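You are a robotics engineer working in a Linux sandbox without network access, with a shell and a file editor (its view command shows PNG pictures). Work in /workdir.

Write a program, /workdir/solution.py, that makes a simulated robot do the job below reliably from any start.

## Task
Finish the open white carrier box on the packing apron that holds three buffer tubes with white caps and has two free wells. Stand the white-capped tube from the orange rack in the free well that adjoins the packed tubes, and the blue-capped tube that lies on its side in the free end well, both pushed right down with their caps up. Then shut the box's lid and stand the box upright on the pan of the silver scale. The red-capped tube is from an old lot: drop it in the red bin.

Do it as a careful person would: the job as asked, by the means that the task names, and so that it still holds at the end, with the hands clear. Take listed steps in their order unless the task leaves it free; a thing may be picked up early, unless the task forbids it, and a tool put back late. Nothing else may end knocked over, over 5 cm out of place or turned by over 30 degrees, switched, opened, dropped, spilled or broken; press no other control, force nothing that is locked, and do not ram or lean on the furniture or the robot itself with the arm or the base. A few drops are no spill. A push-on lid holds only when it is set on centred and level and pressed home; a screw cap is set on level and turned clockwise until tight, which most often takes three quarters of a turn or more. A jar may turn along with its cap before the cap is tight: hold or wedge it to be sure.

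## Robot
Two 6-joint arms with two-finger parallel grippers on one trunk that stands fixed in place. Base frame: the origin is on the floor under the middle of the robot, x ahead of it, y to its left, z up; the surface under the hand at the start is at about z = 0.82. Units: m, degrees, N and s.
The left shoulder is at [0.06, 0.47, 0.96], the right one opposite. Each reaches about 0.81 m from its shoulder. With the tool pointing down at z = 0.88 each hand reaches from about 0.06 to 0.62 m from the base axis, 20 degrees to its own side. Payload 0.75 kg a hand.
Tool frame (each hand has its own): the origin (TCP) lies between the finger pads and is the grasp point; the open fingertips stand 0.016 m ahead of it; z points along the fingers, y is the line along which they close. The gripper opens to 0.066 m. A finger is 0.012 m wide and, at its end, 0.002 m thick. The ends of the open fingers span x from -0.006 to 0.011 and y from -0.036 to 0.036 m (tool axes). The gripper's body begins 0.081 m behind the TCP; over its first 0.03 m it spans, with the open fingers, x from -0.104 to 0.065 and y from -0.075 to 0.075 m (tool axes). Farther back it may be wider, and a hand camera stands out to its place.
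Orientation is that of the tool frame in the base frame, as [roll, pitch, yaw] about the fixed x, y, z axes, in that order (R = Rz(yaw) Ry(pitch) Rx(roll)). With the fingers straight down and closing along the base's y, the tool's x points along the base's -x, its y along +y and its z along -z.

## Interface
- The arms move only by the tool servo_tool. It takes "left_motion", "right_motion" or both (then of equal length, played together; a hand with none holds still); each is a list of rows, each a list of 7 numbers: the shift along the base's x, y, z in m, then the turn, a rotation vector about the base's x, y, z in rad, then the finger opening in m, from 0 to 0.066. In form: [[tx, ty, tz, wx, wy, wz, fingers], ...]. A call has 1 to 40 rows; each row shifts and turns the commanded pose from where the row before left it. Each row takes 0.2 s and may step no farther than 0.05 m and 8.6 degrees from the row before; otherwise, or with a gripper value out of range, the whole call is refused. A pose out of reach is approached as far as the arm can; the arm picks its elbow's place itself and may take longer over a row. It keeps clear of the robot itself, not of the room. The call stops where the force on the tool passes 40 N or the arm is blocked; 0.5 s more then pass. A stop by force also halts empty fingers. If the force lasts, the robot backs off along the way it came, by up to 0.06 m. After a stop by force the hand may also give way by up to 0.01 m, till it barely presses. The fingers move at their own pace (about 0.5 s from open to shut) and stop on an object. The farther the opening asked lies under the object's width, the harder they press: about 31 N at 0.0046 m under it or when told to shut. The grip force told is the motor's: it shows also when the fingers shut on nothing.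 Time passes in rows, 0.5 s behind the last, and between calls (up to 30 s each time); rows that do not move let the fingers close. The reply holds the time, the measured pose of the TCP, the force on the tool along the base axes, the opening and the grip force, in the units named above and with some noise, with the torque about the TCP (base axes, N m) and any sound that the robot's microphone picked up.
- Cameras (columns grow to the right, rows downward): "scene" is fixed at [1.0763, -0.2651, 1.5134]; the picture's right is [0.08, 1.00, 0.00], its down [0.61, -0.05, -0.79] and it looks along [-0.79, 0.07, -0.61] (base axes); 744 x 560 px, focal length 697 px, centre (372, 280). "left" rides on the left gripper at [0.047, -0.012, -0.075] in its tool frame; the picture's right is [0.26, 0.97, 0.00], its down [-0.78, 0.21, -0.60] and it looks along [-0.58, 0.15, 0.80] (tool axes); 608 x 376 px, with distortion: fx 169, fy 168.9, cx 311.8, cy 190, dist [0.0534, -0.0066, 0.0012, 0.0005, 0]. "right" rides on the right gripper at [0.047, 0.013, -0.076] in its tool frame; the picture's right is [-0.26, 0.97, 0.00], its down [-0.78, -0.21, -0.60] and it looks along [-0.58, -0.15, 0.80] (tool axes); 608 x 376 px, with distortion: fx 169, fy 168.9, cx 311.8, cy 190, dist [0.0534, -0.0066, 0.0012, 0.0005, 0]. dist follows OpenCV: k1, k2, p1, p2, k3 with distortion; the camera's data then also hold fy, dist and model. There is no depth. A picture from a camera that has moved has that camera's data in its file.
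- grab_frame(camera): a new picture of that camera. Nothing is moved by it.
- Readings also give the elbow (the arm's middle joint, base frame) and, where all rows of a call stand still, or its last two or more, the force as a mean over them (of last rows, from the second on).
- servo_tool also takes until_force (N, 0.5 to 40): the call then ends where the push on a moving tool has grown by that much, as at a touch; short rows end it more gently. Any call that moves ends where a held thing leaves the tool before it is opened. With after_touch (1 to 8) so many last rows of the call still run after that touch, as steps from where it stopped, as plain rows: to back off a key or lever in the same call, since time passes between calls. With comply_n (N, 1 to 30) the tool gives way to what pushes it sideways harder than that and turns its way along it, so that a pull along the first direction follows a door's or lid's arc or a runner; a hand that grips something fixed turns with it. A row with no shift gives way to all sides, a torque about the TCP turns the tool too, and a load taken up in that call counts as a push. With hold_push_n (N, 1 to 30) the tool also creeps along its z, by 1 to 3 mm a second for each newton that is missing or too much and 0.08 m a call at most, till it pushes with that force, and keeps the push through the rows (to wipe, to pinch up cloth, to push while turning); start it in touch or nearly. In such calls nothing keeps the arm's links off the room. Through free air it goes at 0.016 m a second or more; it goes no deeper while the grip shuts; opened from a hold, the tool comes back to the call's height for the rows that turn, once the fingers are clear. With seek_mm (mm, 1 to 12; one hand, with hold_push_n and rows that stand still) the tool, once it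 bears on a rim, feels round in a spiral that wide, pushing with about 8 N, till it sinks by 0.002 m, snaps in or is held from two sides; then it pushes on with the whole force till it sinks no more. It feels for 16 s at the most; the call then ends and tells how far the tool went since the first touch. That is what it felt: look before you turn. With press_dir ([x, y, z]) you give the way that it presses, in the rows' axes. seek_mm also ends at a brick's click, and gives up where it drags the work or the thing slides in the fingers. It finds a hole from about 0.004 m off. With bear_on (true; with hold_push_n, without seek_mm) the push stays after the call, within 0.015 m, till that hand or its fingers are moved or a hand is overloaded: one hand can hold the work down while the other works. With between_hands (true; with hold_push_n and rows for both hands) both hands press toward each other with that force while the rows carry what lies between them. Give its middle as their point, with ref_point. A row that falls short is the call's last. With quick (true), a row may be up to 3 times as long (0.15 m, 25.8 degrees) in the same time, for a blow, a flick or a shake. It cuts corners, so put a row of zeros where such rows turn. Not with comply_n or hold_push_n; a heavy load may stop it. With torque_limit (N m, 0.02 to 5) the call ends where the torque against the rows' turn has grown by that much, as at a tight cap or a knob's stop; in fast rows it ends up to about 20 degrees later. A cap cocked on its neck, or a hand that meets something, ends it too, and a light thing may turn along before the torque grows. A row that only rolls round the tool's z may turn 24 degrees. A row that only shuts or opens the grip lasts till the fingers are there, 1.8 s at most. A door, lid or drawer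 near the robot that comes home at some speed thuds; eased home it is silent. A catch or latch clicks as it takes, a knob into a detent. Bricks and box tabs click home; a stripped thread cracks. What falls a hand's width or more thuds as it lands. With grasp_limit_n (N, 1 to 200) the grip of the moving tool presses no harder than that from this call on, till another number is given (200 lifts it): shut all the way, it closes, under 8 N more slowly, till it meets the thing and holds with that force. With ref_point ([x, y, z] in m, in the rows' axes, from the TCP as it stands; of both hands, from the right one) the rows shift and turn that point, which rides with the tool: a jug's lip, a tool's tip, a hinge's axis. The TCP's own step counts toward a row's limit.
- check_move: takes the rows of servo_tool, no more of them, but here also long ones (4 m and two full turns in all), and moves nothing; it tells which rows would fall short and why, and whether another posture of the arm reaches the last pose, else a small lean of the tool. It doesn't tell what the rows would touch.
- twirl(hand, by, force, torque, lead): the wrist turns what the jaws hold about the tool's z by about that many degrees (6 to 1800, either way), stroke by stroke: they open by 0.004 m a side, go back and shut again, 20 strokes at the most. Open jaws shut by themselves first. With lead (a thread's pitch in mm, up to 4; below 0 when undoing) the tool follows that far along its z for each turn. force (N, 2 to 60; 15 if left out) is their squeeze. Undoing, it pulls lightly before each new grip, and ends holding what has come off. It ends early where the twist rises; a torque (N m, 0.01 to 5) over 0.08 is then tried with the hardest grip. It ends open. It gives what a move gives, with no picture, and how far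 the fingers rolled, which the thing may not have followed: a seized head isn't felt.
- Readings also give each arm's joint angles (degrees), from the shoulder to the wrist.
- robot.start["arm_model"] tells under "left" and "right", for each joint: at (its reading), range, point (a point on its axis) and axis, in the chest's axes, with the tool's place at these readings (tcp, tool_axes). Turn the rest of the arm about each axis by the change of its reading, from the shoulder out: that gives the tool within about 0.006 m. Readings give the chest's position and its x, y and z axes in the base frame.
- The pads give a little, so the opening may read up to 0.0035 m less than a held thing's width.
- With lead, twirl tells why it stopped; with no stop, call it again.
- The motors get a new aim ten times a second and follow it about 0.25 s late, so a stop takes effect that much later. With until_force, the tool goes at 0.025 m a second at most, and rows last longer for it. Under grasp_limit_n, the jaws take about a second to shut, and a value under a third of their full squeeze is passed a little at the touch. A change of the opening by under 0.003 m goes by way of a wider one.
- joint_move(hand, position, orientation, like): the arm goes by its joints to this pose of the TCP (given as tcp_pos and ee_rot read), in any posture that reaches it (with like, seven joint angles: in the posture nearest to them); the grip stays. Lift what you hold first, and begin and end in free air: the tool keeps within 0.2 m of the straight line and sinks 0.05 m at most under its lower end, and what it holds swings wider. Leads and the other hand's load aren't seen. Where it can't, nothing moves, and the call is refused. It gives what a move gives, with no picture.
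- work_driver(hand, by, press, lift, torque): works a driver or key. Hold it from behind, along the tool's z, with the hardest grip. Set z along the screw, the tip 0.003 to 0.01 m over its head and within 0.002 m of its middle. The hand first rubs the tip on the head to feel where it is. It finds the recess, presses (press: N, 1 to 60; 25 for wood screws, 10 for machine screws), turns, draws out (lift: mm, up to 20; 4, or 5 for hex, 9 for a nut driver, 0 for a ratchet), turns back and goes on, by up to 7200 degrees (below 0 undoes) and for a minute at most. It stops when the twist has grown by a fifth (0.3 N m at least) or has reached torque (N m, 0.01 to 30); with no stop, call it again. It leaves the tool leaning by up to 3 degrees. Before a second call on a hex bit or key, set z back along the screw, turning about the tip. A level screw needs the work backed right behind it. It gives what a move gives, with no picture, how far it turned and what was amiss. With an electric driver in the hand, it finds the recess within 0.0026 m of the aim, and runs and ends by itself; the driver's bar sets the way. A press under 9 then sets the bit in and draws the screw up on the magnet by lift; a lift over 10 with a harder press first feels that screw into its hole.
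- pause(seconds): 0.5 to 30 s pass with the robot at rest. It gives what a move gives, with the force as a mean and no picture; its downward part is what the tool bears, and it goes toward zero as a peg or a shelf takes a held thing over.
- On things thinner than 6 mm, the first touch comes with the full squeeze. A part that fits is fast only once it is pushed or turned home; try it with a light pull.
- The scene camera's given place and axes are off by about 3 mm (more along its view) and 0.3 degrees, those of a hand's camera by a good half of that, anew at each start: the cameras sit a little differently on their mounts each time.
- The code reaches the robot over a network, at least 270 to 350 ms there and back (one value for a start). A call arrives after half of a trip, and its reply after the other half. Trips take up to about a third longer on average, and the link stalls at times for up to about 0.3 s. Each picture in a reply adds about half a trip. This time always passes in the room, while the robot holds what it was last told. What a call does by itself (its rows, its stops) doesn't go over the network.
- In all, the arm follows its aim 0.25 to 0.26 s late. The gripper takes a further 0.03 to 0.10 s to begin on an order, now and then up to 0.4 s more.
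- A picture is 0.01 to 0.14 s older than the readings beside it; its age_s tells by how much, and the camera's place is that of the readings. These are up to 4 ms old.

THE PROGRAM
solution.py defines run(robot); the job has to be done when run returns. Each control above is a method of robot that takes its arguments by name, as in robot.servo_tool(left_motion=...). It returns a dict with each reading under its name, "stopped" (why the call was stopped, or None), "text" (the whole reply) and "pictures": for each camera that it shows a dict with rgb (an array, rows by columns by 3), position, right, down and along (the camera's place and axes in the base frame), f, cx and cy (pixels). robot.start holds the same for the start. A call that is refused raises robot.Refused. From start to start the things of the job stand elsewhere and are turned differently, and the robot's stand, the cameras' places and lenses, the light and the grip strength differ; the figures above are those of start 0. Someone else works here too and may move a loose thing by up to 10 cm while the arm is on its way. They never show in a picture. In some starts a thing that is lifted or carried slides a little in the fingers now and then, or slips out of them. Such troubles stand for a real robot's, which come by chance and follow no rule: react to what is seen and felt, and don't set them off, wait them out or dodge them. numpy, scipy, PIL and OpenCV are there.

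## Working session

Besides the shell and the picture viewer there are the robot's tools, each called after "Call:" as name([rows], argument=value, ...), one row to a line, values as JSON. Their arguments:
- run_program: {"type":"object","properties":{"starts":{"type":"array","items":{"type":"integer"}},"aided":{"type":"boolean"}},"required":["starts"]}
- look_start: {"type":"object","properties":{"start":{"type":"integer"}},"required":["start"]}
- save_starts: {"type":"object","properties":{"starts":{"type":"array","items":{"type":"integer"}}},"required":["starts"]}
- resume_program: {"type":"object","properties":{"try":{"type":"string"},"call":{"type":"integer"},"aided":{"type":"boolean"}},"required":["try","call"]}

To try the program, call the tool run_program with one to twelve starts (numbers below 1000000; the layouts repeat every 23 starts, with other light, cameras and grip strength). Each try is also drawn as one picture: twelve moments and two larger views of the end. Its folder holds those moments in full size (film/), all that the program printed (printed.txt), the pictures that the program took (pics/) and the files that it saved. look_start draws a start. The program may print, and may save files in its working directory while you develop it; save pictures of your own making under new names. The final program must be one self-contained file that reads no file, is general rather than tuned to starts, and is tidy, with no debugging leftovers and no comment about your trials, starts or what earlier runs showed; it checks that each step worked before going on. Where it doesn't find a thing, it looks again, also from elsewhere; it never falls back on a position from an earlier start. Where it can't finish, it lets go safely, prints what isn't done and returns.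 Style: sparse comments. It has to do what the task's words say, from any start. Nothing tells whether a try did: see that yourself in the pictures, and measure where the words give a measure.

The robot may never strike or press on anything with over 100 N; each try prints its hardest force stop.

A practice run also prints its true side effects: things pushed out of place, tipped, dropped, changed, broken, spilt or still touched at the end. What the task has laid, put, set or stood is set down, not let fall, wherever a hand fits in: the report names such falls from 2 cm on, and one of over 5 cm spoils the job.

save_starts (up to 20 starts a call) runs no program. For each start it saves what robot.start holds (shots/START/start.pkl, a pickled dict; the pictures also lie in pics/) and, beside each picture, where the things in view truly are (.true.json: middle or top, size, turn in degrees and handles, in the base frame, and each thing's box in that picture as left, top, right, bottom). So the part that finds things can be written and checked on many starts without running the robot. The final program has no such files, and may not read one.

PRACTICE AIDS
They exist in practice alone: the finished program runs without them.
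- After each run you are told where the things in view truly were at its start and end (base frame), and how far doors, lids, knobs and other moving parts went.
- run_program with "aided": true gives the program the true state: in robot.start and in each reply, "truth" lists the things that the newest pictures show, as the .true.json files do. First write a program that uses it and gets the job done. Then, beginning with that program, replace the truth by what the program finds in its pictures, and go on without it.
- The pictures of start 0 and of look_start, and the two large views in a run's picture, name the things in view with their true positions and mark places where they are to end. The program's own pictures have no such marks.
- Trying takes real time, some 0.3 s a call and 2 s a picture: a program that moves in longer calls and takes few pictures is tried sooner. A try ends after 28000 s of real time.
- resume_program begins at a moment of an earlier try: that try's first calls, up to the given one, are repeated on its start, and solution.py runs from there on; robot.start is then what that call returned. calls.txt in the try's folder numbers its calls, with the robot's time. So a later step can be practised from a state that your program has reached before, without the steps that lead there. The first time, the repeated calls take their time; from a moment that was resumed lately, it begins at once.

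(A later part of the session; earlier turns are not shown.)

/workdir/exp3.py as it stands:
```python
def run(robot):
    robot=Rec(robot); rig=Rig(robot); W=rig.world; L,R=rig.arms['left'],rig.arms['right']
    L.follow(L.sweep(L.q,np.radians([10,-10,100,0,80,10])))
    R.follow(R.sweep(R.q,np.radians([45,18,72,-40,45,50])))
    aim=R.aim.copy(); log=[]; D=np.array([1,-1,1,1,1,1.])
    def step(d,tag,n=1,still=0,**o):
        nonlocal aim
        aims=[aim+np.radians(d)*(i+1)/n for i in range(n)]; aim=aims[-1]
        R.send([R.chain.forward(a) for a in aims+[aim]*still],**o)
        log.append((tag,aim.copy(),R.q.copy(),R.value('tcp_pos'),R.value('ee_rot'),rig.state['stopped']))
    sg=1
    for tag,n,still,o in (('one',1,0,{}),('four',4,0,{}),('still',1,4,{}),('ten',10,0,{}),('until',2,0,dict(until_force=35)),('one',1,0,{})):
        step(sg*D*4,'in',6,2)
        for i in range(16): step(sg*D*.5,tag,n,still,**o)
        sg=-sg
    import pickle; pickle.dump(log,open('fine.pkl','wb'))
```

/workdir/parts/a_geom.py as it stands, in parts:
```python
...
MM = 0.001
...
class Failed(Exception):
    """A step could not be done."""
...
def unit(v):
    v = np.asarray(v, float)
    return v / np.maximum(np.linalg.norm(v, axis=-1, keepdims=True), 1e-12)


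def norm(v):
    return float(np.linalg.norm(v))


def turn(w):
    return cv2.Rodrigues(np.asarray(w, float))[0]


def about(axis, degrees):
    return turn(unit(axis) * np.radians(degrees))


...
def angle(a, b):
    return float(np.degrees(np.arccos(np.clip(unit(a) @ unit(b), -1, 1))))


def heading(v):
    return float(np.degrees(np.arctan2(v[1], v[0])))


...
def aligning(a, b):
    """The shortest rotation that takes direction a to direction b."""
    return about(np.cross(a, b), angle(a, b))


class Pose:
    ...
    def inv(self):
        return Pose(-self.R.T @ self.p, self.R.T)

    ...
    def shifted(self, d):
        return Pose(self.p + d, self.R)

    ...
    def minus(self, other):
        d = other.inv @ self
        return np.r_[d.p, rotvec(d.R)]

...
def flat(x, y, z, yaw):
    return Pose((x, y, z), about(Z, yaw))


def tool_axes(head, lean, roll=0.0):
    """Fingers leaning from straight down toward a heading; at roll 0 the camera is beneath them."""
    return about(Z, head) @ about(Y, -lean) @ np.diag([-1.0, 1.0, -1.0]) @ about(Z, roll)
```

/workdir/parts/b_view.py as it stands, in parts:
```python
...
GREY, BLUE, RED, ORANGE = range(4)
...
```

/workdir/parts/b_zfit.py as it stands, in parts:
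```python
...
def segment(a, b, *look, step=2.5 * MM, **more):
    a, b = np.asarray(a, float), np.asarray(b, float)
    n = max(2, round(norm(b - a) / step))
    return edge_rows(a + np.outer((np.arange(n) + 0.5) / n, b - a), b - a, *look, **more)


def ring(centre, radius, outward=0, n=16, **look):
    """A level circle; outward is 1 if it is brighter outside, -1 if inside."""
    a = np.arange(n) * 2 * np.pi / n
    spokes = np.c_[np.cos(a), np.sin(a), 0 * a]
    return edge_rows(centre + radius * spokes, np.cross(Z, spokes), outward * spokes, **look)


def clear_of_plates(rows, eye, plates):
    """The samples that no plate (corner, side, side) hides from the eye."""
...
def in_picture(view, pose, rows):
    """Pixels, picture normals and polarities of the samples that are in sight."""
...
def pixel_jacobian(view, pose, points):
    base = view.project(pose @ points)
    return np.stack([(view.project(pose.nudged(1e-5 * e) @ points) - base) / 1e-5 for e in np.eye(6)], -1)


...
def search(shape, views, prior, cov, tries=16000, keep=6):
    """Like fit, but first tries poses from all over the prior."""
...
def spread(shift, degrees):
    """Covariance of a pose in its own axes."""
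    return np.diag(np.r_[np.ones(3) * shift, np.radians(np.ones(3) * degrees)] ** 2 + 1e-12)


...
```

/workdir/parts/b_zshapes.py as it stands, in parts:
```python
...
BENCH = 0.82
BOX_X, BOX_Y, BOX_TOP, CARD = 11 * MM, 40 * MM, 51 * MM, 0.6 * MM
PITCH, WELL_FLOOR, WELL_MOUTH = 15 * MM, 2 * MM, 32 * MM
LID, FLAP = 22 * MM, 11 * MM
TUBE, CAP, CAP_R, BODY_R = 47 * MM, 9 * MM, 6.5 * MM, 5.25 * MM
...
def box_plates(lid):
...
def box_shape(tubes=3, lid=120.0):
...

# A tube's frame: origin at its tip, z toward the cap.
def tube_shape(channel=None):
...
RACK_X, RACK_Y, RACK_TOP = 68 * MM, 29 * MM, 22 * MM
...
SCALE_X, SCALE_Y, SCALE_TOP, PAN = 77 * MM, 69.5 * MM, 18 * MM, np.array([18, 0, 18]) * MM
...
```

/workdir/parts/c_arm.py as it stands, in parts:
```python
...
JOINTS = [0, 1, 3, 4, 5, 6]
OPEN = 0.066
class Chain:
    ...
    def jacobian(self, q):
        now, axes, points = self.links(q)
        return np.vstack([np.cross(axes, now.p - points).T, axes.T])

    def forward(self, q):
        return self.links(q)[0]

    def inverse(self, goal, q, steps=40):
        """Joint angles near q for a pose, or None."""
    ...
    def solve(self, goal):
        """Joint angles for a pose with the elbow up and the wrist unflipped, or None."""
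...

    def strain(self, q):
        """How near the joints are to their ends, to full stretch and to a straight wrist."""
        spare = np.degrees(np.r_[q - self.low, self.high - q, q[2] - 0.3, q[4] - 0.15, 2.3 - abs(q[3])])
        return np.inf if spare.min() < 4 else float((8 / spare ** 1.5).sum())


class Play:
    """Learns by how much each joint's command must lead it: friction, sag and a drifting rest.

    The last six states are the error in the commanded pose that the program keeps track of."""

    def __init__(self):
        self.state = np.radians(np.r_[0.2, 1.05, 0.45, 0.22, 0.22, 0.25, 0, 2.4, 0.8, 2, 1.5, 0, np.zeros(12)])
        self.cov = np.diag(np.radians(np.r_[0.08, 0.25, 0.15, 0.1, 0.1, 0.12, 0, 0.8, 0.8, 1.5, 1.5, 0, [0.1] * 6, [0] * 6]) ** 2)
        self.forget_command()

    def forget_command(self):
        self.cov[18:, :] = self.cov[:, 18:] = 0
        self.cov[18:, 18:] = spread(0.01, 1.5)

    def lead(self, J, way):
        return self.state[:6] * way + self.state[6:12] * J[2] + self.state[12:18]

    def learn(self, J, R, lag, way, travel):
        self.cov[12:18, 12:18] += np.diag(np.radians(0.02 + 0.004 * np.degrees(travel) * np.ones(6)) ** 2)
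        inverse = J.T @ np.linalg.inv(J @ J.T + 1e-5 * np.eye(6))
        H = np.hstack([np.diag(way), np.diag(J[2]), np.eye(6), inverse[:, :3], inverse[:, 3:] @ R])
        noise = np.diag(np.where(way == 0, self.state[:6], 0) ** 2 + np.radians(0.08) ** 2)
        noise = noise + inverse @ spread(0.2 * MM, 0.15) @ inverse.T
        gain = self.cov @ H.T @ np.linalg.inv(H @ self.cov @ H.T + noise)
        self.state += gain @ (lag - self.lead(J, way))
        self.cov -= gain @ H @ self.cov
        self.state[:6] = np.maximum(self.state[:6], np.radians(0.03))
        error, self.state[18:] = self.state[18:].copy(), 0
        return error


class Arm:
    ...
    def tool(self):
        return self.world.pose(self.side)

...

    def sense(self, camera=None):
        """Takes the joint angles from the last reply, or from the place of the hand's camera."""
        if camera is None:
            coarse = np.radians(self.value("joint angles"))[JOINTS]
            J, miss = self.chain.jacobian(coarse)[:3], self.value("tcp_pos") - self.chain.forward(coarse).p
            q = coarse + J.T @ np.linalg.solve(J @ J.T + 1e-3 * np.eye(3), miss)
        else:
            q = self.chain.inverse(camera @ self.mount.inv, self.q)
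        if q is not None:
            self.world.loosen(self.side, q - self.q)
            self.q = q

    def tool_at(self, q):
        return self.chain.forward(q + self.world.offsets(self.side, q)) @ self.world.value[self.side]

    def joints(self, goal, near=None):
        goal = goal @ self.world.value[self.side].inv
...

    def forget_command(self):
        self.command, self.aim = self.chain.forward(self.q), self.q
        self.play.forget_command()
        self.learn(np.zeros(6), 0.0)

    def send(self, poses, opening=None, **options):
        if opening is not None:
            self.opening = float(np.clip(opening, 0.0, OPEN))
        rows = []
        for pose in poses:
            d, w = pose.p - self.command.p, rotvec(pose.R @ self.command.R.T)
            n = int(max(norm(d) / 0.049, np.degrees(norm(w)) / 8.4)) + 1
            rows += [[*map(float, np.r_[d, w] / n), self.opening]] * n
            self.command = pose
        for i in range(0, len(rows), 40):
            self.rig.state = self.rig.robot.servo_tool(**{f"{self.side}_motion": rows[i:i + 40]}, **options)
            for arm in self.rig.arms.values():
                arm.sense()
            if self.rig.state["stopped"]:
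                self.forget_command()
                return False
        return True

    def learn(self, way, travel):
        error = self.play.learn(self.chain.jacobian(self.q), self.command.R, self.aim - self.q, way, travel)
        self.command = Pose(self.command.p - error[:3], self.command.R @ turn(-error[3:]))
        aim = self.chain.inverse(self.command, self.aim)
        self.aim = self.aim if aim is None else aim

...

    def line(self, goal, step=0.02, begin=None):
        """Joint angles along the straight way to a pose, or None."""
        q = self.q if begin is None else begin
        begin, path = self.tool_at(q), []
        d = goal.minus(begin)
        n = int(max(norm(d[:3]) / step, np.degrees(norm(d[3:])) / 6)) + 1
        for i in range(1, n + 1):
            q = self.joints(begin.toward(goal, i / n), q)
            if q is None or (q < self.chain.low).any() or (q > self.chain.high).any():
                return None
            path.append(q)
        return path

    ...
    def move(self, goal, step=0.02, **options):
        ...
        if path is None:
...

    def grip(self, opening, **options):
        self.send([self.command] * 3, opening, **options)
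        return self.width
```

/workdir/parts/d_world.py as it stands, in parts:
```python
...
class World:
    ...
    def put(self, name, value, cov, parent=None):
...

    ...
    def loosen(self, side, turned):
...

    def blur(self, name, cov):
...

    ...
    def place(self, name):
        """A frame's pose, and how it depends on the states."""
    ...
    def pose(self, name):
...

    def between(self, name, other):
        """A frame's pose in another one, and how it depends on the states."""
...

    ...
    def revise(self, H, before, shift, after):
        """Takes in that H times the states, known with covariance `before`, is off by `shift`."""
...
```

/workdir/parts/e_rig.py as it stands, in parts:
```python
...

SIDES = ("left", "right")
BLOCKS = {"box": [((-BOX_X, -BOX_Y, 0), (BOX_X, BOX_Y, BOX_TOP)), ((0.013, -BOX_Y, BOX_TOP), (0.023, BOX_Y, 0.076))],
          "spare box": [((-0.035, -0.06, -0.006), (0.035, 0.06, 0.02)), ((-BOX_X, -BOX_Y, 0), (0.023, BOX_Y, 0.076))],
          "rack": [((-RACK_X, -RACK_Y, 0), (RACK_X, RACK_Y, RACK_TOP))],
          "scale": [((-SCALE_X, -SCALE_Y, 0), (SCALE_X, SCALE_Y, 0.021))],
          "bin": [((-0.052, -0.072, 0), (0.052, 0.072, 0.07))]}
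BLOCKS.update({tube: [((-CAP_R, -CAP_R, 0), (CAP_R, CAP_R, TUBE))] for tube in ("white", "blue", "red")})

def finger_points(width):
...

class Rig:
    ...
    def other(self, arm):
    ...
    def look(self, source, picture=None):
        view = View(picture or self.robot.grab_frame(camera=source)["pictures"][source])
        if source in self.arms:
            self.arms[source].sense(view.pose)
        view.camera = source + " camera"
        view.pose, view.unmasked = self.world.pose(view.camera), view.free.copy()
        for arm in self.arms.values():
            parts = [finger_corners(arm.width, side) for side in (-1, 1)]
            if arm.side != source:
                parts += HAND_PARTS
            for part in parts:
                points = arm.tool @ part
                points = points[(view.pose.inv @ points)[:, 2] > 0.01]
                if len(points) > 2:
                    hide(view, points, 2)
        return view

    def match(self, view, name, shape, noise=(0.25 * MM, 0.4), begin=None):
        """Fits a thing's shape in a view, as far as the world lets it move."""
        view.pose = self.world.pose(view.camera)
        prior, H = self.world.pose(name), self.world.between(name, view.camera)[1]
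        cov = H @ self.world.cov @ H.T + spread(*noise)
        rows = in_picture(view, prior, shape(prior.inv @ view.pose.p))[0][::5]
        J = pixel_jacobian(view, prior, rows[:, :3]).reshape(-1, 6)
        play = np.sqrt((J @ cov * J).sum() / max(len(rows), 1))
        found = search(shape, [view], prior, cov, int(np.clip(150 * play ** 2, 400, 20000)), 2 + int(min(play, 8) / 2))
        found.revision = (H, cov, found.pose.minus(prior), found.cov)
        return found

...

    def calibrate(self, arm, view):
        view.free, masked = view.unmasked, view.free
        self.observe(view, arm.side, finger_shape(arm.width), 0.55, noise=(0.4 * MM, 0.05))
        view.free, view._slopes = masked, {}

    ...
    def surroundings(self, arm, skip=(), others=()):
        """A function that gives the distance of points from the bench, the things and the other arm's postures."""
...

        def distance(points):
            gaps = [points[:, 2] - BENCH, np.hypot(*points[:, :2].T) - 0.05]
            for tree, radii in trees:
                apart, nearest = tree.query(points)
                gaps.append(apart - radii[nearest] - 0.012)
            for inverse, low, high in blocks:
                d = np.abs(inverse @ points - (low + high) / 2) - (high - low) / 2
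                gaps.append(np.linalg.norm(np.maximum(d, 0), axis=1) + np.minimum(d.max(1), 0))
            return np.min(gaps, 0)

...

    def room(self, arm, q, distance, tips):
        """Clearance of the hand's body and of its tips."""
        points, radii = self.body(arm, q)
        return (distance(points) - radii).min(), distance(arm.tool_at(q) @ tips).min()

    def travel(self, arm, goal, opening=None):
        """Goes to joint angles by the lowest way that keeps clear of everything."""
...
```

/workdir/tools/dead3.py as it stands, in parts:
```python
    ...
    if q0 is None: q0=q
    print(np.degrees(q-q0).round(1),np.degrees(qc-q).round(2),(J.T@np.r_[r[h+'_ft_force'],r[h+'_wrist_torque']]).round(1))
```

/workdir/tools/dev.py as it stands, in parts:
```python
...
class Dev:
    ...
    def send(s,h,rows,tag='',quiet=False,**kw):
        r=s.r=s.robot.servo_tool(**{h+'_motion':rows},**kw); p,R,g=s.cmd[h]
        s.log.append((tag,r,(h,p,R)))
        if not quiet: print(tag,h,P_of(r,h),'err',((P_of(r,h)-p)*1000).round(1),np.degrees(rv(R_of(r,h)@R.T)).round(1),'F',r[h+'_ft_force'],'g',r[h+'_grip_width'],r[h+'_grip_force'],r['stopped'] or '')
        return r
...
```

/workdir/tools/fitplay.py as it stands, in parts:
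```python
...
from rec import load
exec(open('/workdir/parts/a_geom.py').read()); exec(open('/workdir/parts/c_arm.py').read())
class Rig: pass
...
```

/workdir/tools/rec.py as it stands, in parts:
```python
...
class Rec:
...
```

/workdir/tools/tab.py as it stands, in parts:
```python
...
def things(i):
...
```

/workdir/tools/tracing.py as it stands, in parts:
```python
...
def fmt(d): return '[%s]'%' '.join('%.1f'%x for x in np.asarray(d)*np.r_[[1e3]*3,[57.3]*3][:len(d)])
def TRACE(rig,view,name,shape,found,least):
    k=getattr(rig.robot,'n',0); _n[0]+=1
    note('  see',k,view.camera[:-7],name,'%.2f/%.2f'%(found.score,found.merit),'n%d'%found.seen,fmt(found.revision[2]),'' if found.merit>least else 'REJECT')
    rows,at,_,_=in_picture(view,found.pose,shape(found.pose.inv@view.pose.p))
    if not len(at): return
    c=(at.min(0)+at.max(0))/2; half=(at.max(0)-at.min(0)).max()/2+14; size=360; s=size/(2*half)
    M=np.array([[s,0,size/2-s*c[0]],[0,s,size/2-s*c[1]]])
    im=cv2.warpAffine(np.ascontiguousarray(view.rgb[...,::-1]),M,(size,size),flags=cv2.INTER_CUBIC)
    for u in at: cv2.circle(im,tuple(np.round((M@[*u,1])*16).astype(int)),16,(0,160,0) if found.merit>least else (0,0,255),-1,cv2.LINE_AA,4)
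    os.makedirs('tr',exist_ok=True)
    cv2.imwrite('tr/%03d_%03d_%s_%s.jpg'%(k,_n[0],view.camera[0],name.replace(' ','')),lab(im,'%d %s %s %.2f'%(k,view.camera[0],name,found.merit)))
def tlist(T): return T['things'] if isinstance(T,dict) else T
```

```bash
cd /workdir; python - <<'E'
s=open('parts/c_arm.py').read()
a=s.index('    def strain('); b=s.index('class Play:')
s=s[:a]+'''    def strain(self, q):
        """How near the joints are to their ends, to full stretch and to a straight wrist."""
        spare = np.degrees(np.r_[q - self.low, self.high - q, 2.4 - abs(q[3]), q[4], q[2]])
        least, plenty = np.r_[[4] * 13, 10, 32], np.r_[[20] * 13, 28, 68]
        cost = np.r_[[1] * 14, 5] @ np.maximum((plenty - spare) / (plenty - least), 0) ** 2
        return cost if (spare > least).all() else np.inf


'''+s[b:]
s=s.replace('''        self.forget_command()

    def forget_command(self):
        self.cov[18:, :] = self.cov[:, 18:] = 0
        self.cov[18:, 18:] = spread(0.01, 1.5)
''','''        self.doubt_command(0.01, 1.5)

    def doubt_command(self, shift, degrees):
        self.cov[18:, :] = self.cov[:, 18:] = 0
        self.cov[18:, 18:] = spread(shift, degrees)
''')
s=s.replace("np.radians(0.08) ** 2)\n        noise = noise + inverse @ spread(0.2 * MM, 0.15) @ inverse.T","np.radians(0.05) ** 2)\n        noise = noise + inverse @ spread(0.5 * MM, 0.14) @ inverse.T")
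s=s.replace('''        self.forget_command()

    def value(''','''        self.command, self.aim = self.chain.forward(self.q), self.q
        self.learn(self.aim, np.zeros(6), 0.0)

    def value(''')
a=s.index('    def sense('); b=s.index('    def tool_at(')
s=s[:a]+'''    def sense(self):
        """Takes the joint angles from the last reply, refined by the finer reading of the tool's place."""
        coarse = np.radians(self.value("joint angles"))[JOINTS]
        J, miss = self.chain.jacobian(coarse)[:3], self.value("tcp_pos") - self.chain.forward(coarse).p
        q = coarse + J.T @ np.linalg.solve(J @ J.T + 1e-3 * np.eye(3), miss)
        self.world.loosen(self.side, q - self.q)
        self.q = q

'''+s[b:]
a=s.index('    def forget_command(self):'); b=s.index('    def send(')
s=s[:a]+s[b:]
s=s.replace('''                self.forget_command()
                return False''','''                self.command, self.aim = self.chain.forward(self.q), self.q
                self.play.doubt_command(0.4 * MM, 0.1)
                return False''')
a=s.index('    def learn(self, way, travel):'); b=s.index('    def line(')
s=s[:a]+'''    def learn(self, aim, way, travel):
        error = self.play.learn(self.chain.jacobian(self.q), self.command.R, aim - self.q, way, travel)
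        self.command = Pose(self.command.p - error[:3], self.command.R @ turn(-error[3:]))

    def follow(self, path, opening=None, free=True, **options):
        """Runs through joint angles, each command leading by the joint's play; at the end it lets the joints rest."""
        start = before = self.q
        aims, way = [], np.zeros(6)
        for q in path:
            J = self.chain.jacobian(q)
            moving = np.abs(q - before) > np.radians(0.025)
            way = np.where(moving, np.sign(q - before), way)
            if not aims:
                aims.append(before + self.play.lead(J, 0.7 * way))
            aims.append(q + self.play.lead(J, way))
            before = np.where(moving, q, before)
        aim = aims[-1]
        aims += [aim] * 2 + [q + self.play.lead(J, 0.15 * way)] * free
        done = self.send([self.chain.forward(q) for q in aims], opening, **options)
        if done and free:
            went = self.q - start
            sure = (np.abs(went) > np.radians(0.12)) & ((np.sign(went) == way) | (np.abs(went) > 0.05))
            self.learn(np.where(sure, aim, aims[-1]), np.where(sure, way, 0), np.abs(went).max())
        return done

'''+s[b:]
s=s.replace("self.command, self.aim = self.chain.forward(self.q), self.q\n        self.learn(self.aim,","self.command = self.chain.forward(self.q)\n        self.learn(self.q,")
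s=s.replace("self.command, self.aim = self.chain.forward(self.q), self.q","self.command = self.chain.forward(self.q)")
s=s.replace('''    def grip(self''','''    def settle(self, goal, within, tries=4, point=(0, 0, 0)):
        """Moves until a point of the tool is where the goal has it, within so much along each base axis."""
        for _ in range(tries):
            miss = self.tool @ point - goal @ point
            MISS(self, miss)
            if (np.abs(miss) < within).all():
                return True
            self.move(goal, 0.008)
        return bool((np.abs(self.tool @ point - goal @ point) < within).all())

    def grip(self''')
open('parts/c_arm.py','w').write(s)

s=open('parts/b_zshapes.py').read()
a=s.index("# A tube's frame"); b=s.index('RACK_X, RACK_Y')
s=s[:a]+'''# A tube's frame: origin in the middle of its cap, z away from its tip.
TIP = (CAP / 2 - TUBE) * Z


def tube_shape(channel=None):
    look = {} if channel is None else {"channel": channel}

    def shape(eye):
        across = unit(eye * (1, 1, 0))
        side, parts = np.cross(Z, across), []
        for radius, low, high, cap in ((BODY_R, TIP, -CAP / 2 * Z, False), (CAP_R, -CAP / 2 * Z, CAP / 2 * Z, True)):
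            near = min(radius / norm(eye[:2]), 0.9)
            for s in (-1, 1):
                out = radius * (near * across + s * np.sqrt(1 - near ** 2) * side)
                parts.append(segment(out + low, out + high, -out if cap and look else None,
                                     step=(1.2 if cap else 2) * MM, **(look if cap else {})))
        for radius, level, up, cap in ((BODY_R, TIP[2], -1, False), (CAP_R, -CAP / 2, -1, True), (CAP_R, CAP / 2, 1, True)):
            rows = ring(level * Z, radius, n=24, **(look if cap else {}))
            rows[:, 6:9] = -up * Z * bool(cap and look)
            far = (eye[2] - level) * up > 0 and (up > 0 or not cap)
            parts.append(rows[rows[:, :3] @ across / radius * (-1 if far else 1) > 0.3])
        return np.vstack(parts)

    return shape


'''+s[b:]
s=s.replace("15 * MM, 2 * MM, 32 * MM","15 * MM, 2 * MM, 32.5 * MM")
open('parts/b_zshapes.py','w').write(s)

s=open('parts/e_rig.py').read()
s=s.replace('''[((-CAP_R, -CAP_R, 0), (CAP_R, CAP_R, TUBE))]''','''[((-CAP_R, -CAP_R, TIP[2]), (CAP_R, CAP_R, CAP / 2))]''')
s=s.replace('''((0.013, -BOX_Y, BOX_TOP), (0.023, BOX_Y, 0.076))],''','''((0.016, -BOX_Y, 0.056), (0.023, BOX_Y, 0.072)),
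                  ((0.0125, -BOX_Y, 0.072), (0.02, BOX_Y, 0.076))],''')
s=s.replace('''"scale": [((-SCALE_X, -SCALE_Y, 0), (SCALE_X, SCALE_Y, 0.021))],''','''"scale": [((-x, -y, 0), (x, y, SCALE_TOP)) for x, y in ((SCALE_X, 0.058), (0.072, 0.065), (0.065, SCALE_Y))],''')
s=s.replace('''        if source in self.arms:
            self.arms[source].sense(view.pose)
''','''        if source in self.arms:
            self.world.loosen(source, np.full(6, 0.015))
''')
a=s.index('    def match('); b=s.index('    def calibrate(')
s=s[:a]+'''    def match(self, view, name, shape, loose=0.0, noise=(0.25 * MM, 0.4)):
        """Fits a thing's shape in a view, as far as the world and a further covariance let it move."""
        view.pose = self.world.pose(view.camera)
        prior, H = self.world.pose(name), self.world.between(name, view.camera)[1]
        cov = H @ self.world.cov @ H.T + spread(*noise) + loose
        rows = in_picture(view, prior, shape(prior.inv @ view.pose.p))[0][::5]
        J = pixel_jacobian(view, prior, rows[:, :3]).reshape(-1, 6)
        play = np.sqrt((J @ cov * J).sum() / max(len(rows), 1))
        found = search(shape, [view], prior, cov, int(np.clip(150 * play ** 2, 400, 20000)), 2 + int(min(play, 8) / 2))
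        found.loose, found.revision = loose, (H, cov, found.pose.minus(prior), found.cov)
        return found

    def observe(self, view, name, shape, least=0.42, wider=(), **options):
        """Lets the world learn from a view of a thing, which may have moved by one of the wider covariances."""
        found = self.match(view, name, shape, **options)
        for loose in wider:
            if found.merit < least + 0.2:
                moved = self.match(view, name, shape, loose, **options)
                found = moved if moved.merit > found.merit + 0.025 else found
        TRACE(self, view, name, shape, found, least)
        if found.merit > least:
            self.world.blur(name, found.loose)
            self.world.revise(*found.revision)
        return found.merit > least

'''+s[b:]
s=s.replace('''        def distance(points):
            gaps = [points[:, 2] - BENCH, np.hypot''','''        def distance(points, bench=BENCH):
            gaps = [points[:, 2] - bench, np.hypot''')
s=s.replace('''    def room(self, arm, q, distance, tips):''','''    def room(self, arm, q, distance, tips, bench=BENCH):''')
s=s.replace('''distance(arm.tool_at(q) @ tips).min()
''','''distance(arm.tool_at(q) @ tips, bench).min()

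    def cost(self, arm, goal, distance, tips, gap):
        """How awkward a pose is, with the fingers wanted a gap away from everything but the bench."""
        q = arm.joints(goal)
        if q is None:
            return np.inf
        body, tip = self.room(arm, q, distance, tips, 0.0)
        return arm.chain.strain(q) + np.exp((0.012 - body) / 0.008) + np.exp((gap - tip) / 0.002)

    def park(self, arm):
        if np.abs(arm.q - PARKED).max() > 0.1:
            self.travel(arm, PARKED)
''')
s=s.replace('SIDES = ("left", "right")\n','SIDES = ("left", "right")\nPARKED = np.radians([-5, -25, 108, 0, 85, 0])\n')
open('parts/e_rig.py','w').write(s)
E
cat >> tools/tracing.py <<'E'
def MISS(arm,miss): note('    miss',arm.side[0],fmt(miss),arm.rig.state['stopped'] or '')
def TRUTH(rig,name,near=None):
    T=[t for t in tlist(getattr(rig.robot,'truth',None) or []) if t['name'].startswith(name)]
    if near is not None and T: T=[min(T,key=lambda t:norm(np.array(t.get('centre',t.get('top')))-near))]
    return [(t.get('centre',t.get('top')),t.get('tilt',t.get('now')),t.get('yaw')) for t in T]
E
python - <<'E'
s=open('/workdir/tools/tracing.py').read()
s=s.replace("    rows,at,_,_=in_picture(view,found.pose","    import pickle\n    with open('seen.pkl','ab') as f: pickle.dump((k,view.camera,name,found.merit,(view.pose.p,view.pose.R),(found.pose.p,found.pose.R),np.packbits(view.free)),f)\n    rows,at,_,_=in_picture(view,found.pose")
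s=s.replace("'' if found.merit>least else 'REJECT')","'wide' if np.ndim(found.loose) else '','' if found.merit>least else 'REJECT')")
open('/workdir/tools/tracing.py','w').write(s)
E
cat > parts/g_job.py <<'E'


# ---------------------------------------------------------------- the job

GRIP = np.array([3.3, 0, 11]) * MM
CAPS = {"white": None, "blue": BLUE, "red": RED}
WELLS = {"white": -PITCH * Y, "blue": -2 * PITCH * Y}


def standing(shift, yaw):
    """Covariance of a thing that stands on the bench."""
    return spread([shift, shift, 0.2 * MM], [0.15, 0.15, yaw])


def cheapest(options, what, most=12):
    cost, *choice = min(options, key=lambda option: option[0], default=(np.inf,))
    PLAN(what, cost, choice)
    if not cost < most:
        raise Failed(f"no way to {what}")
    return choice


def holding(R, place, point=GRIP):
    """The tool's pose with these axes that has a point of the tool at a place."""
    return Pose(place - R @ point, R)


class Job:
    def __init__(self, rig):
        self.rig, self.world, self.arms = rig, rig.world, list(rig.arms.values())
        self.packed, self.lid = 3, 120.0

    def shape(self, name):
        if name in CAPS:
            return self.tube_outline(name)
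        return {"box": box_shape(self.packed, self.lid), "spare box": box_shape(0), "rack": rack_shape,
                "scale": scale_shape}[name]

    def tube_outline(self, name):
        box, rack = (self.world.between(other, name)[0] for other in ("box", "rack"))
        plates = [(box @ corner, box.R @ u, box.R @ v) for corner, u, v in box_plates(self.lid)]
        plates.append((rack @ (-RACK_X, -RACK_Y, RACK_TOP), 2 * RACK_X * rack.R[:, 0], 2 * RACK_Y * rack.R[:, 1]))
        sunk = np.abs(rack.inv.p[:2]) < (RACK_X, RACK_Y)

        def shape(eye):
            rows = clear_of_plates(tube_shape(CAPS[name])(eye), eye, plates)
            return rows[(rack.inv @ rows[:, :3])[:, 2] > RACK_TOP] if sunk.all() else rows

        return shape

    def in_sight(self, view, name, share=0.6):
        pose, view.pose = self.world.pose(name), self.world.pose(view.camera)
        rows = self.shape(name)(pose.inv @ view.pose.p)
        return len(in_picture(view, pose, rows)[0]) > share * len(rows)

    def survey(self, view, names=("rack", "scale", "box", "spare box")):
        for name in names:
            if name in self.world.value and self.in_sight(view, name):
                self.rig.observe(view, name, self.shape(name))
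        return view

    # ------------------------------------------------------------ picking a tube up

    def grasps(self, name, leans):
        """Ways to take a tube by its cap: (lean from its axis, the tool's axes)."""
        axis = self.world.pose(name).R[:, 2]
        if axis[2] > 0.7:
            return [(lean, aligning(Z, axis) @ tool_axes(head, lean)) for lean in leans[0] for head in range(-180, 180, 10)]
        return [(lean, tool_axes(heading(-axis), 90 - lean, 180)) for lean in leans[1]]

    def over_well(self, name, held, head, height):
        """The tool's pose that has the held tube's tip at a height over its well, the cap a little off the lid."""
        box, axis = self.world.pose("box"), unit([-0.05, 0, 1])
        R = tool_axes(head, angle(held.R[:, 2], -Z))
        return box @ holding(aligning(R @ held.R[:, 2], axis) @ R, WELLS[name] + height * Z, held @ TIP)

    def ways_in(self, arm, name, held):
        distance, tips = self.rig.surroundings(arm, [name]), finger_points(0.016)
        return [(self.rig.cost(arm, self.over_well(name, held, head, 0.031), distance, tips, 0.0) + (head / 70) ** 2, head)
                for head in range(-60, 61, 10)]

    def plan_pick(self, name):
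        cap, options = self.world.pose(name).p, []
        for arm in self.arms:
            distance, tips, inserts = self.rig.surroundings(arm, [name]), finger_points(0.024), {}
            for lean, R in self.grasps(name, ((35, 45, 55), (62, 66, 70))):
                cost = self.rig.cost(arm, holding(R, cap), distance, tips, 0.002)
                if cost < np.inf:
                    if lean not in inserts:
                        inserts[lean] = min(self.ways_in(arm, name, Pose(GRIP, tool_axes(0, lean).T)))[0]
                    options.append((cost + inserts[lean], arm, R))
        return cheapest(options, f"take the {name} tube")

    def pick(self, name):
        arm, R = self.plan_pick(name)
        self.rig.park(self.rig.other(arm))
        lying = self.world.pose(name).R[2, 2] < 0.7
        back = unit(Z - R[:, 2])
        for way in (0.06, 0.025, 0.009):
            cap = self.world.pose(name)
            if lying:
                R = about(Z, heading(-cap.R[:, 2]) - heading(R[:, 0])) @ R
            goal = holding(R, cap.p + way * back)
            if way > 0.05:
                self.rig.travel(arm, arm.joints(goal), 0.045)
            else:
                arm.move(goal, 0.01, opening=0.028)
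            view = self.survey(self.rig.look(arm.side))
            self.rig.observe(view, name, self.shape(name), 0.3)
            note('cap in tool', fmt(self.world.between(name, arm.side)[0].p), self.world.pose(name) @ (-0.019 * Z))
        arm.settle(holding(R, self.world.pose(name).p - lying * 0.7 * MM * Z), 1.1 * MM, point=GRIP)
        note('width', arm.grip(0), arm.value('grip_force'), fmt(self.world.between(name, arm.side)[0].p))
        held = self.world.between(name, arm.side)[0]
        axes = tool_axes(0, angle(held.R[:, 2], -Z)).T
        self.world.put(name, Pose(held.p * (1, 0, 1), axes), spread([0.001, 0.3 * MM, 0.001], [1, 2.5, 0.01]), arm.side)
        arm.move(arm.tool.shifted(0.04 * Z), 0.007)
        self.rig.observe(self.survey(self.rig.look(arm.side)), name, self.shape(name), 0.3, [SLIP])
        note('held', fmt(self.world.value[name].p), angle(self.world.value[name].R[:, 2], -Z))
        return arm

    # ------------------------------------------------------------ standing it in its well

    def post_watcher(self, arm, postures, target, across):
        """Puts the hand's camera where it sees the target from the side of the other hand's heading."""
        camera, tips, options = self.world.value[arm.camera], finger_points(OPEN), []
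        distance = self.rig.surroundings(arm, others=postures)
        for swing in (-120, -100, -80, -60, 60, 80, 100, 120):
            for dip in (25, 37, 50):
                sight = about(Z, across + swing) @ about(Y, dip) @ X
                if sight @ self.world.pose("box").R[:, 0] < -0.15:
                    continue
                for roll in (180, 135, -135, 90, -90, 0):
                    R = tool_axes(across + swing, 98 - dip, roll)
                    R = aligning(R @ unit([-0.16, -10 * camera.p[1], 1]), sight) @ R
                    for far in (0.125, 0.16, 0.2):
                        goal = holding(R, target - far * sight, camera.p)
                        cost = ((abs(swing) - 90) / 50) ** 2 + ((dip - 45) / 25) ** 2 + 10 * (far - 0.125)
                        options.append((cost + self.rig.cost(arm, goal, distance, tips, 0.015), goal, swing, dip, roll, far))
        goal = cheapest(options, "watch the box")[0]
        self.rig.travel(arm, arm.joints(goal), OPEN)

    def track(self, arm, name):
        """Looks at the box and the held tube with both hands' cameras; gives the tip's place over its well."""
        self.world.blur("box", standing(0.3 * MM, 0.3))
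        self.world.blur(name, SLIP / 100)
        views = [self.rig.look(hand.side) for hand in (arm, self.rig.other(arm))]
        for view in views:
            self.rig.observe(view, "box", self.shape("box"), wider=[standing(0.003, 3)])
        for view in views:
            self.rig.observe(view, name, self.shape(name), 0.4, [SLIP])
        tube = self.world.between(name, "box")[0]
        note('tip', fmt(tube @ TIP - WELLS[name]), np.degrees(tube.R[:2, 2]).round(1), 'F', arm.value('ft_force'), TRUTH(self.rig, '', self.world.pose(name) @ (-0.019 * Z)), TRUTH(self.rig, 'carrier', self.world.pose('box').p), TRUTH(self.rig, 'box lid', self.world.pose('box').p))
        return tube @ TIP - WELLS[name]

    def insert(self, arm, name):
        head, = cheapest(self.ways_in(arm, name, self.world.value[name]), f"put the {name} tube in")

        def at(height):
            return self.over_well(name, self.world.value[name], head, height)

        box = self.world.pose("box")
        postures = [arm.q] + [arm.joints(at(height)) for height in (0.024, 0.07)]
        self.post_watcher(self.rig.other(arm), postures, box @ (WELLS[name] + 0.052 * Z), box.yaw + head)
        self.survey(self.rig.look(self.rig.other(arm).side))
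        self.rig.travel(arm, postures[-1])
        self.track(arm, name)
        for attempt in range(6):
            arm.move(at(0.05), 0.008)
            self.track(arm, name)
            arm.move(at(0.04), 0.005)
            for _ in range(3):
                arm.settle(at(WELL_MOUTH + 0.003), np.array([0.4, 0.4, 1.2]) * MM, 5, self.world.value[name] @ TIP)
                if np.abs(self.track(arm, name)[:2]).max() < 0.55 * MM:
                    break
            arm.move(at(WELL_MOUTH - 0.004), 0.003)
            if self.track(arm, name)[2] < WELL_MOUTH - 0.0015:
                break
        arm.move(at(0.021), 0.003)
        self.track(arm, name)
        arm.grip(0.0165)
        self.world.put(name, Pose(WELLS[name] + WELL_FLOOR * Z - TIP), spread(0.4 * MM, 1), "box")
        self.packed += 1
        arm.move(arm.tool.shifted(0.03 * Z - 0.025 * about(Z, box.yaw + head) @ X), 0.008)
        for hand in self.arms:
            self.rig.observe(self.rig.look(hand.side), "box", self.shape("box"), wider=[standing(0.003, 3)])
        note(TRUTH(self.rig, '', self.world.pose(name) @ (-0.019 * Z)), TRUTH(self.rig, 'carrier', self.world.pose('box').p), TRUTH(self.rig, 'box lid', self.world.pose('box').p))


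SLIP = spread([0.002, 0.3 * MM, 0.002], [1.5, 6, 0.01])
E
cat >> tools/tracing.py <<'E'
def PLAN(what,cost,choice): note('PLAN',what,'%.2f'%cost,[getattr(c,'side',None) or (np.round(c,2).tolist() if np.ndim(c)==0 and not isinstance(c,Pose) else ('h%.0f l%.0f'%(heading(c[:,2]),angle(c[:,2],-Z)) if np.ndim(c)==2 else '')) for c in choice])
def from_truth(job,T):
    W=job.world; T=tlist(T); by=[t for t in T if t['name']=='check scale'][0]['centre'][1]+.26
    W.put('box',flat(.4,by,BENCH,0),standing(.01,5)); W.put('spare box',flat(.55,by-.08,BENCH+.006,0),standing(.01,5))
    W.put('rack',flat(.6453,by-.2448,BENCH,86),standing(.01,5)); W.put('scale',flat(.35,by-.26,BENCH,0),standing(.01,5))
    b=[t for t in T if t['name']=='reject bin'][0]; W.put('bin',flat(*b['centre'][:2],BENCH,b['yaw']),standing(.003,3))
    W.put('white',Pose(np.array((.052,.013,.003))-TIP),spread([.0007,.0007,.0003],[1,1,.1]),'rack')
    W.put('blue',Pose((.433,by-.172,BENCH+.0065),tool_axes(-90,92)),spread([.0003,.003,.003],[4,.3,.01]))
E
cat > exp2.py <<'E'

def run(robot):
    robot=Rec(robot); rig=Rig(robot); job=Job(rig); from_truth(job,robot.start['truth'])
    job.survey(rig.look('scene',robot.start['pictures']['scene']))
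    for a in job.arms:
        v=rig.look(a.side,robot.start['pictures'][a.side]); rig.calibrate(a,v); job.survey(v)
    for name in ('white','blue'):
        job.insert(job.pick(name),name)
    import pickle; pickle.dump(({k:((v.p,v.R) if isinstance(v,Pose) else v) for k,v in rig.world.value.items()},rig.world.parent,rig.world.cov,[(a.play.state,a.play.cov,a.command.p,a.command.R,a.opening) for a in job.arms],robot.n),open('world.pkl','wb'))
E
cat > t.py <<'E'
exec(open('tools/env.py').read()); exec(open('tools/tracing.py').read())
note=print
from tab import things
class M: pass
for i in (2,0,3,20):
    m=M(); m.start=start(i); rig=Rig(m); job=Job(rig); from_truth(job,things(i)); print('== start',i)
    print(rig.arms['left'].tool_at(PARKED).p, rig.world.pose('blue').R.round(2)) if i==2 else 0
    for name in ('white','blue'):
        t=time.time(); arm,R=job.plan_pick(name); q=arm.joints(holding(R,rig.world.pose(name).p)); print('  q',np.degrees(q).round(),np.round(rig.room(arm,q,rig.surroundings(arm,[name]),finger_points(.024),0),4),round(time.time()-t,1))
        held=Pose(GRIP,tool_axes(0,angle(R[:,2],-rig.world.pose(name).R[:,2])).T)
        head,=cheapest(job.ways_in(arm,name,held),'in'); P=[arm.joints(job.over_well(name,held,head,h)) for h in (.031,.07)]
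        print('  q',np.degrees(P[0]).round(),np.round(rig.room(arm,P[0],rig.surroundings(arm,[name]),finger_points(.016),0),4))
        rig.travel=lambda a,q,o=None:print('  watcher q',np.degrees(q).round(),round(time.time()-t,1))
        job.post_watcher(rig.other(arm),P,rig.world.pose('box')@(WELLS[name]+.052*Z),head)
E
python t.py
```

```text
== start 2
[0.3257 0.4933 1.0983] [[ 0.    1.    0.  ]
 [-0.03  0.   -1.  ]
 [-1.    0.    0.03]]
PLAN take the white tube 0.04 ['right', 'h50 l45']
  q [ 22.  43.  72.  41.  31. -57.] [0.0483 0.0163] 1.4
PLAN in 0.03 [0]
  q [ 69.  41.  71. -53.  60.  94.] [0.0854 0.0074]
PLAN watch the box 0.83 ['', -100, 50, -135, 0.2]
  watcher q [27. 27. 88. 58. 63. 34.] 5.0
PLAN take the blue tube 0.27 ['right', 'h90 l20']
  q [ 34.  30.  94.  23.  47. 110.] [0.0383 0.0053] 0.6
PLAN in 0.04 [0]
  q [ 73.  43.  83. -83.  66. 121.] [0.0434 0.0082]
PLAN watch the box 0.83 ['', -100, 50, -90, 0.2]
  watcher q [31. 36. 69. 50. 74.  4.] 3.9
== start 0
PLAN take the white tube 0.24 ['right', 'h40 l45']
  q [ 30.  45.  67.  18.  25. -24.] [0.0588 0.0163] 1.2
PLAN in 0.19 [20]
  q [ 68.  41.  70. -51.  46.  77.] [0.0853 0.0044]
PLAN watch the box 0.53 ['', -100, 50, -135, 0.16]
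  watcher q [ 29.  16. 114.  75.  40.  26.] 5.7
PLAN take the blue tube 0.30 ['right', 'h90 l20']
  q [ 39.  35.  85.  21.  49. 117.] [0.0383 0.0053] 0.6
PLAN in 0.06 [0]
  q [ 75.  51.  66. -79.  68. 112.] [0.0434 0.0082]
PLAN watch the box 0.83 ['', -100, 50, -90, 0.2]
  watcher q [25. 31. 77. 50. 76. -2.] 4.1
== start 3
PLAN take the white tube 0.67 ['right', 'h50 l55']
  q [ 31.  50.  64.  51.  20. -60.] [0.0348 0.0164] 1.0
PLAN in 0.36 [30]
  q [ 70.  46.  67. -66.  37.  84.] [0.0671 0.0035]
PLAN watch the box 0.49 ['', -100, 50, -135, 0.16]
  watcher q [ 25.   8. 126.  83.  35.  21.] 6.0
PLAN take the blue tube 0.41 ['right', 'h90 l20']
  q [ 43.  41.  74.  18.  53. 124.] [0.0383 0.0053] 0.5
PLAN in 0.17 [20]
  q [ 73.  49.  71. -89.  49. 111.] [0.0433 0.0052]
PLAN watch the box 0.83 ['', -100, 50, -90, 0.2]
  watcher q [ 21.  14. 105.  56.  58.  -2.] 4.4Traceback (most recent call last):
  File "/workdir/t.py", line 6, in <module>
    m=M(); m.start=start(i); rig=Rig(m); job=Job(rig); from_truth(job,things(i)); print('== start',i)
                                                       ~~~~~~~~~~^^^^^^^^^^^^^^^
  File "<string>", line 29, in from_truth
IndexError: list index out of range
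```

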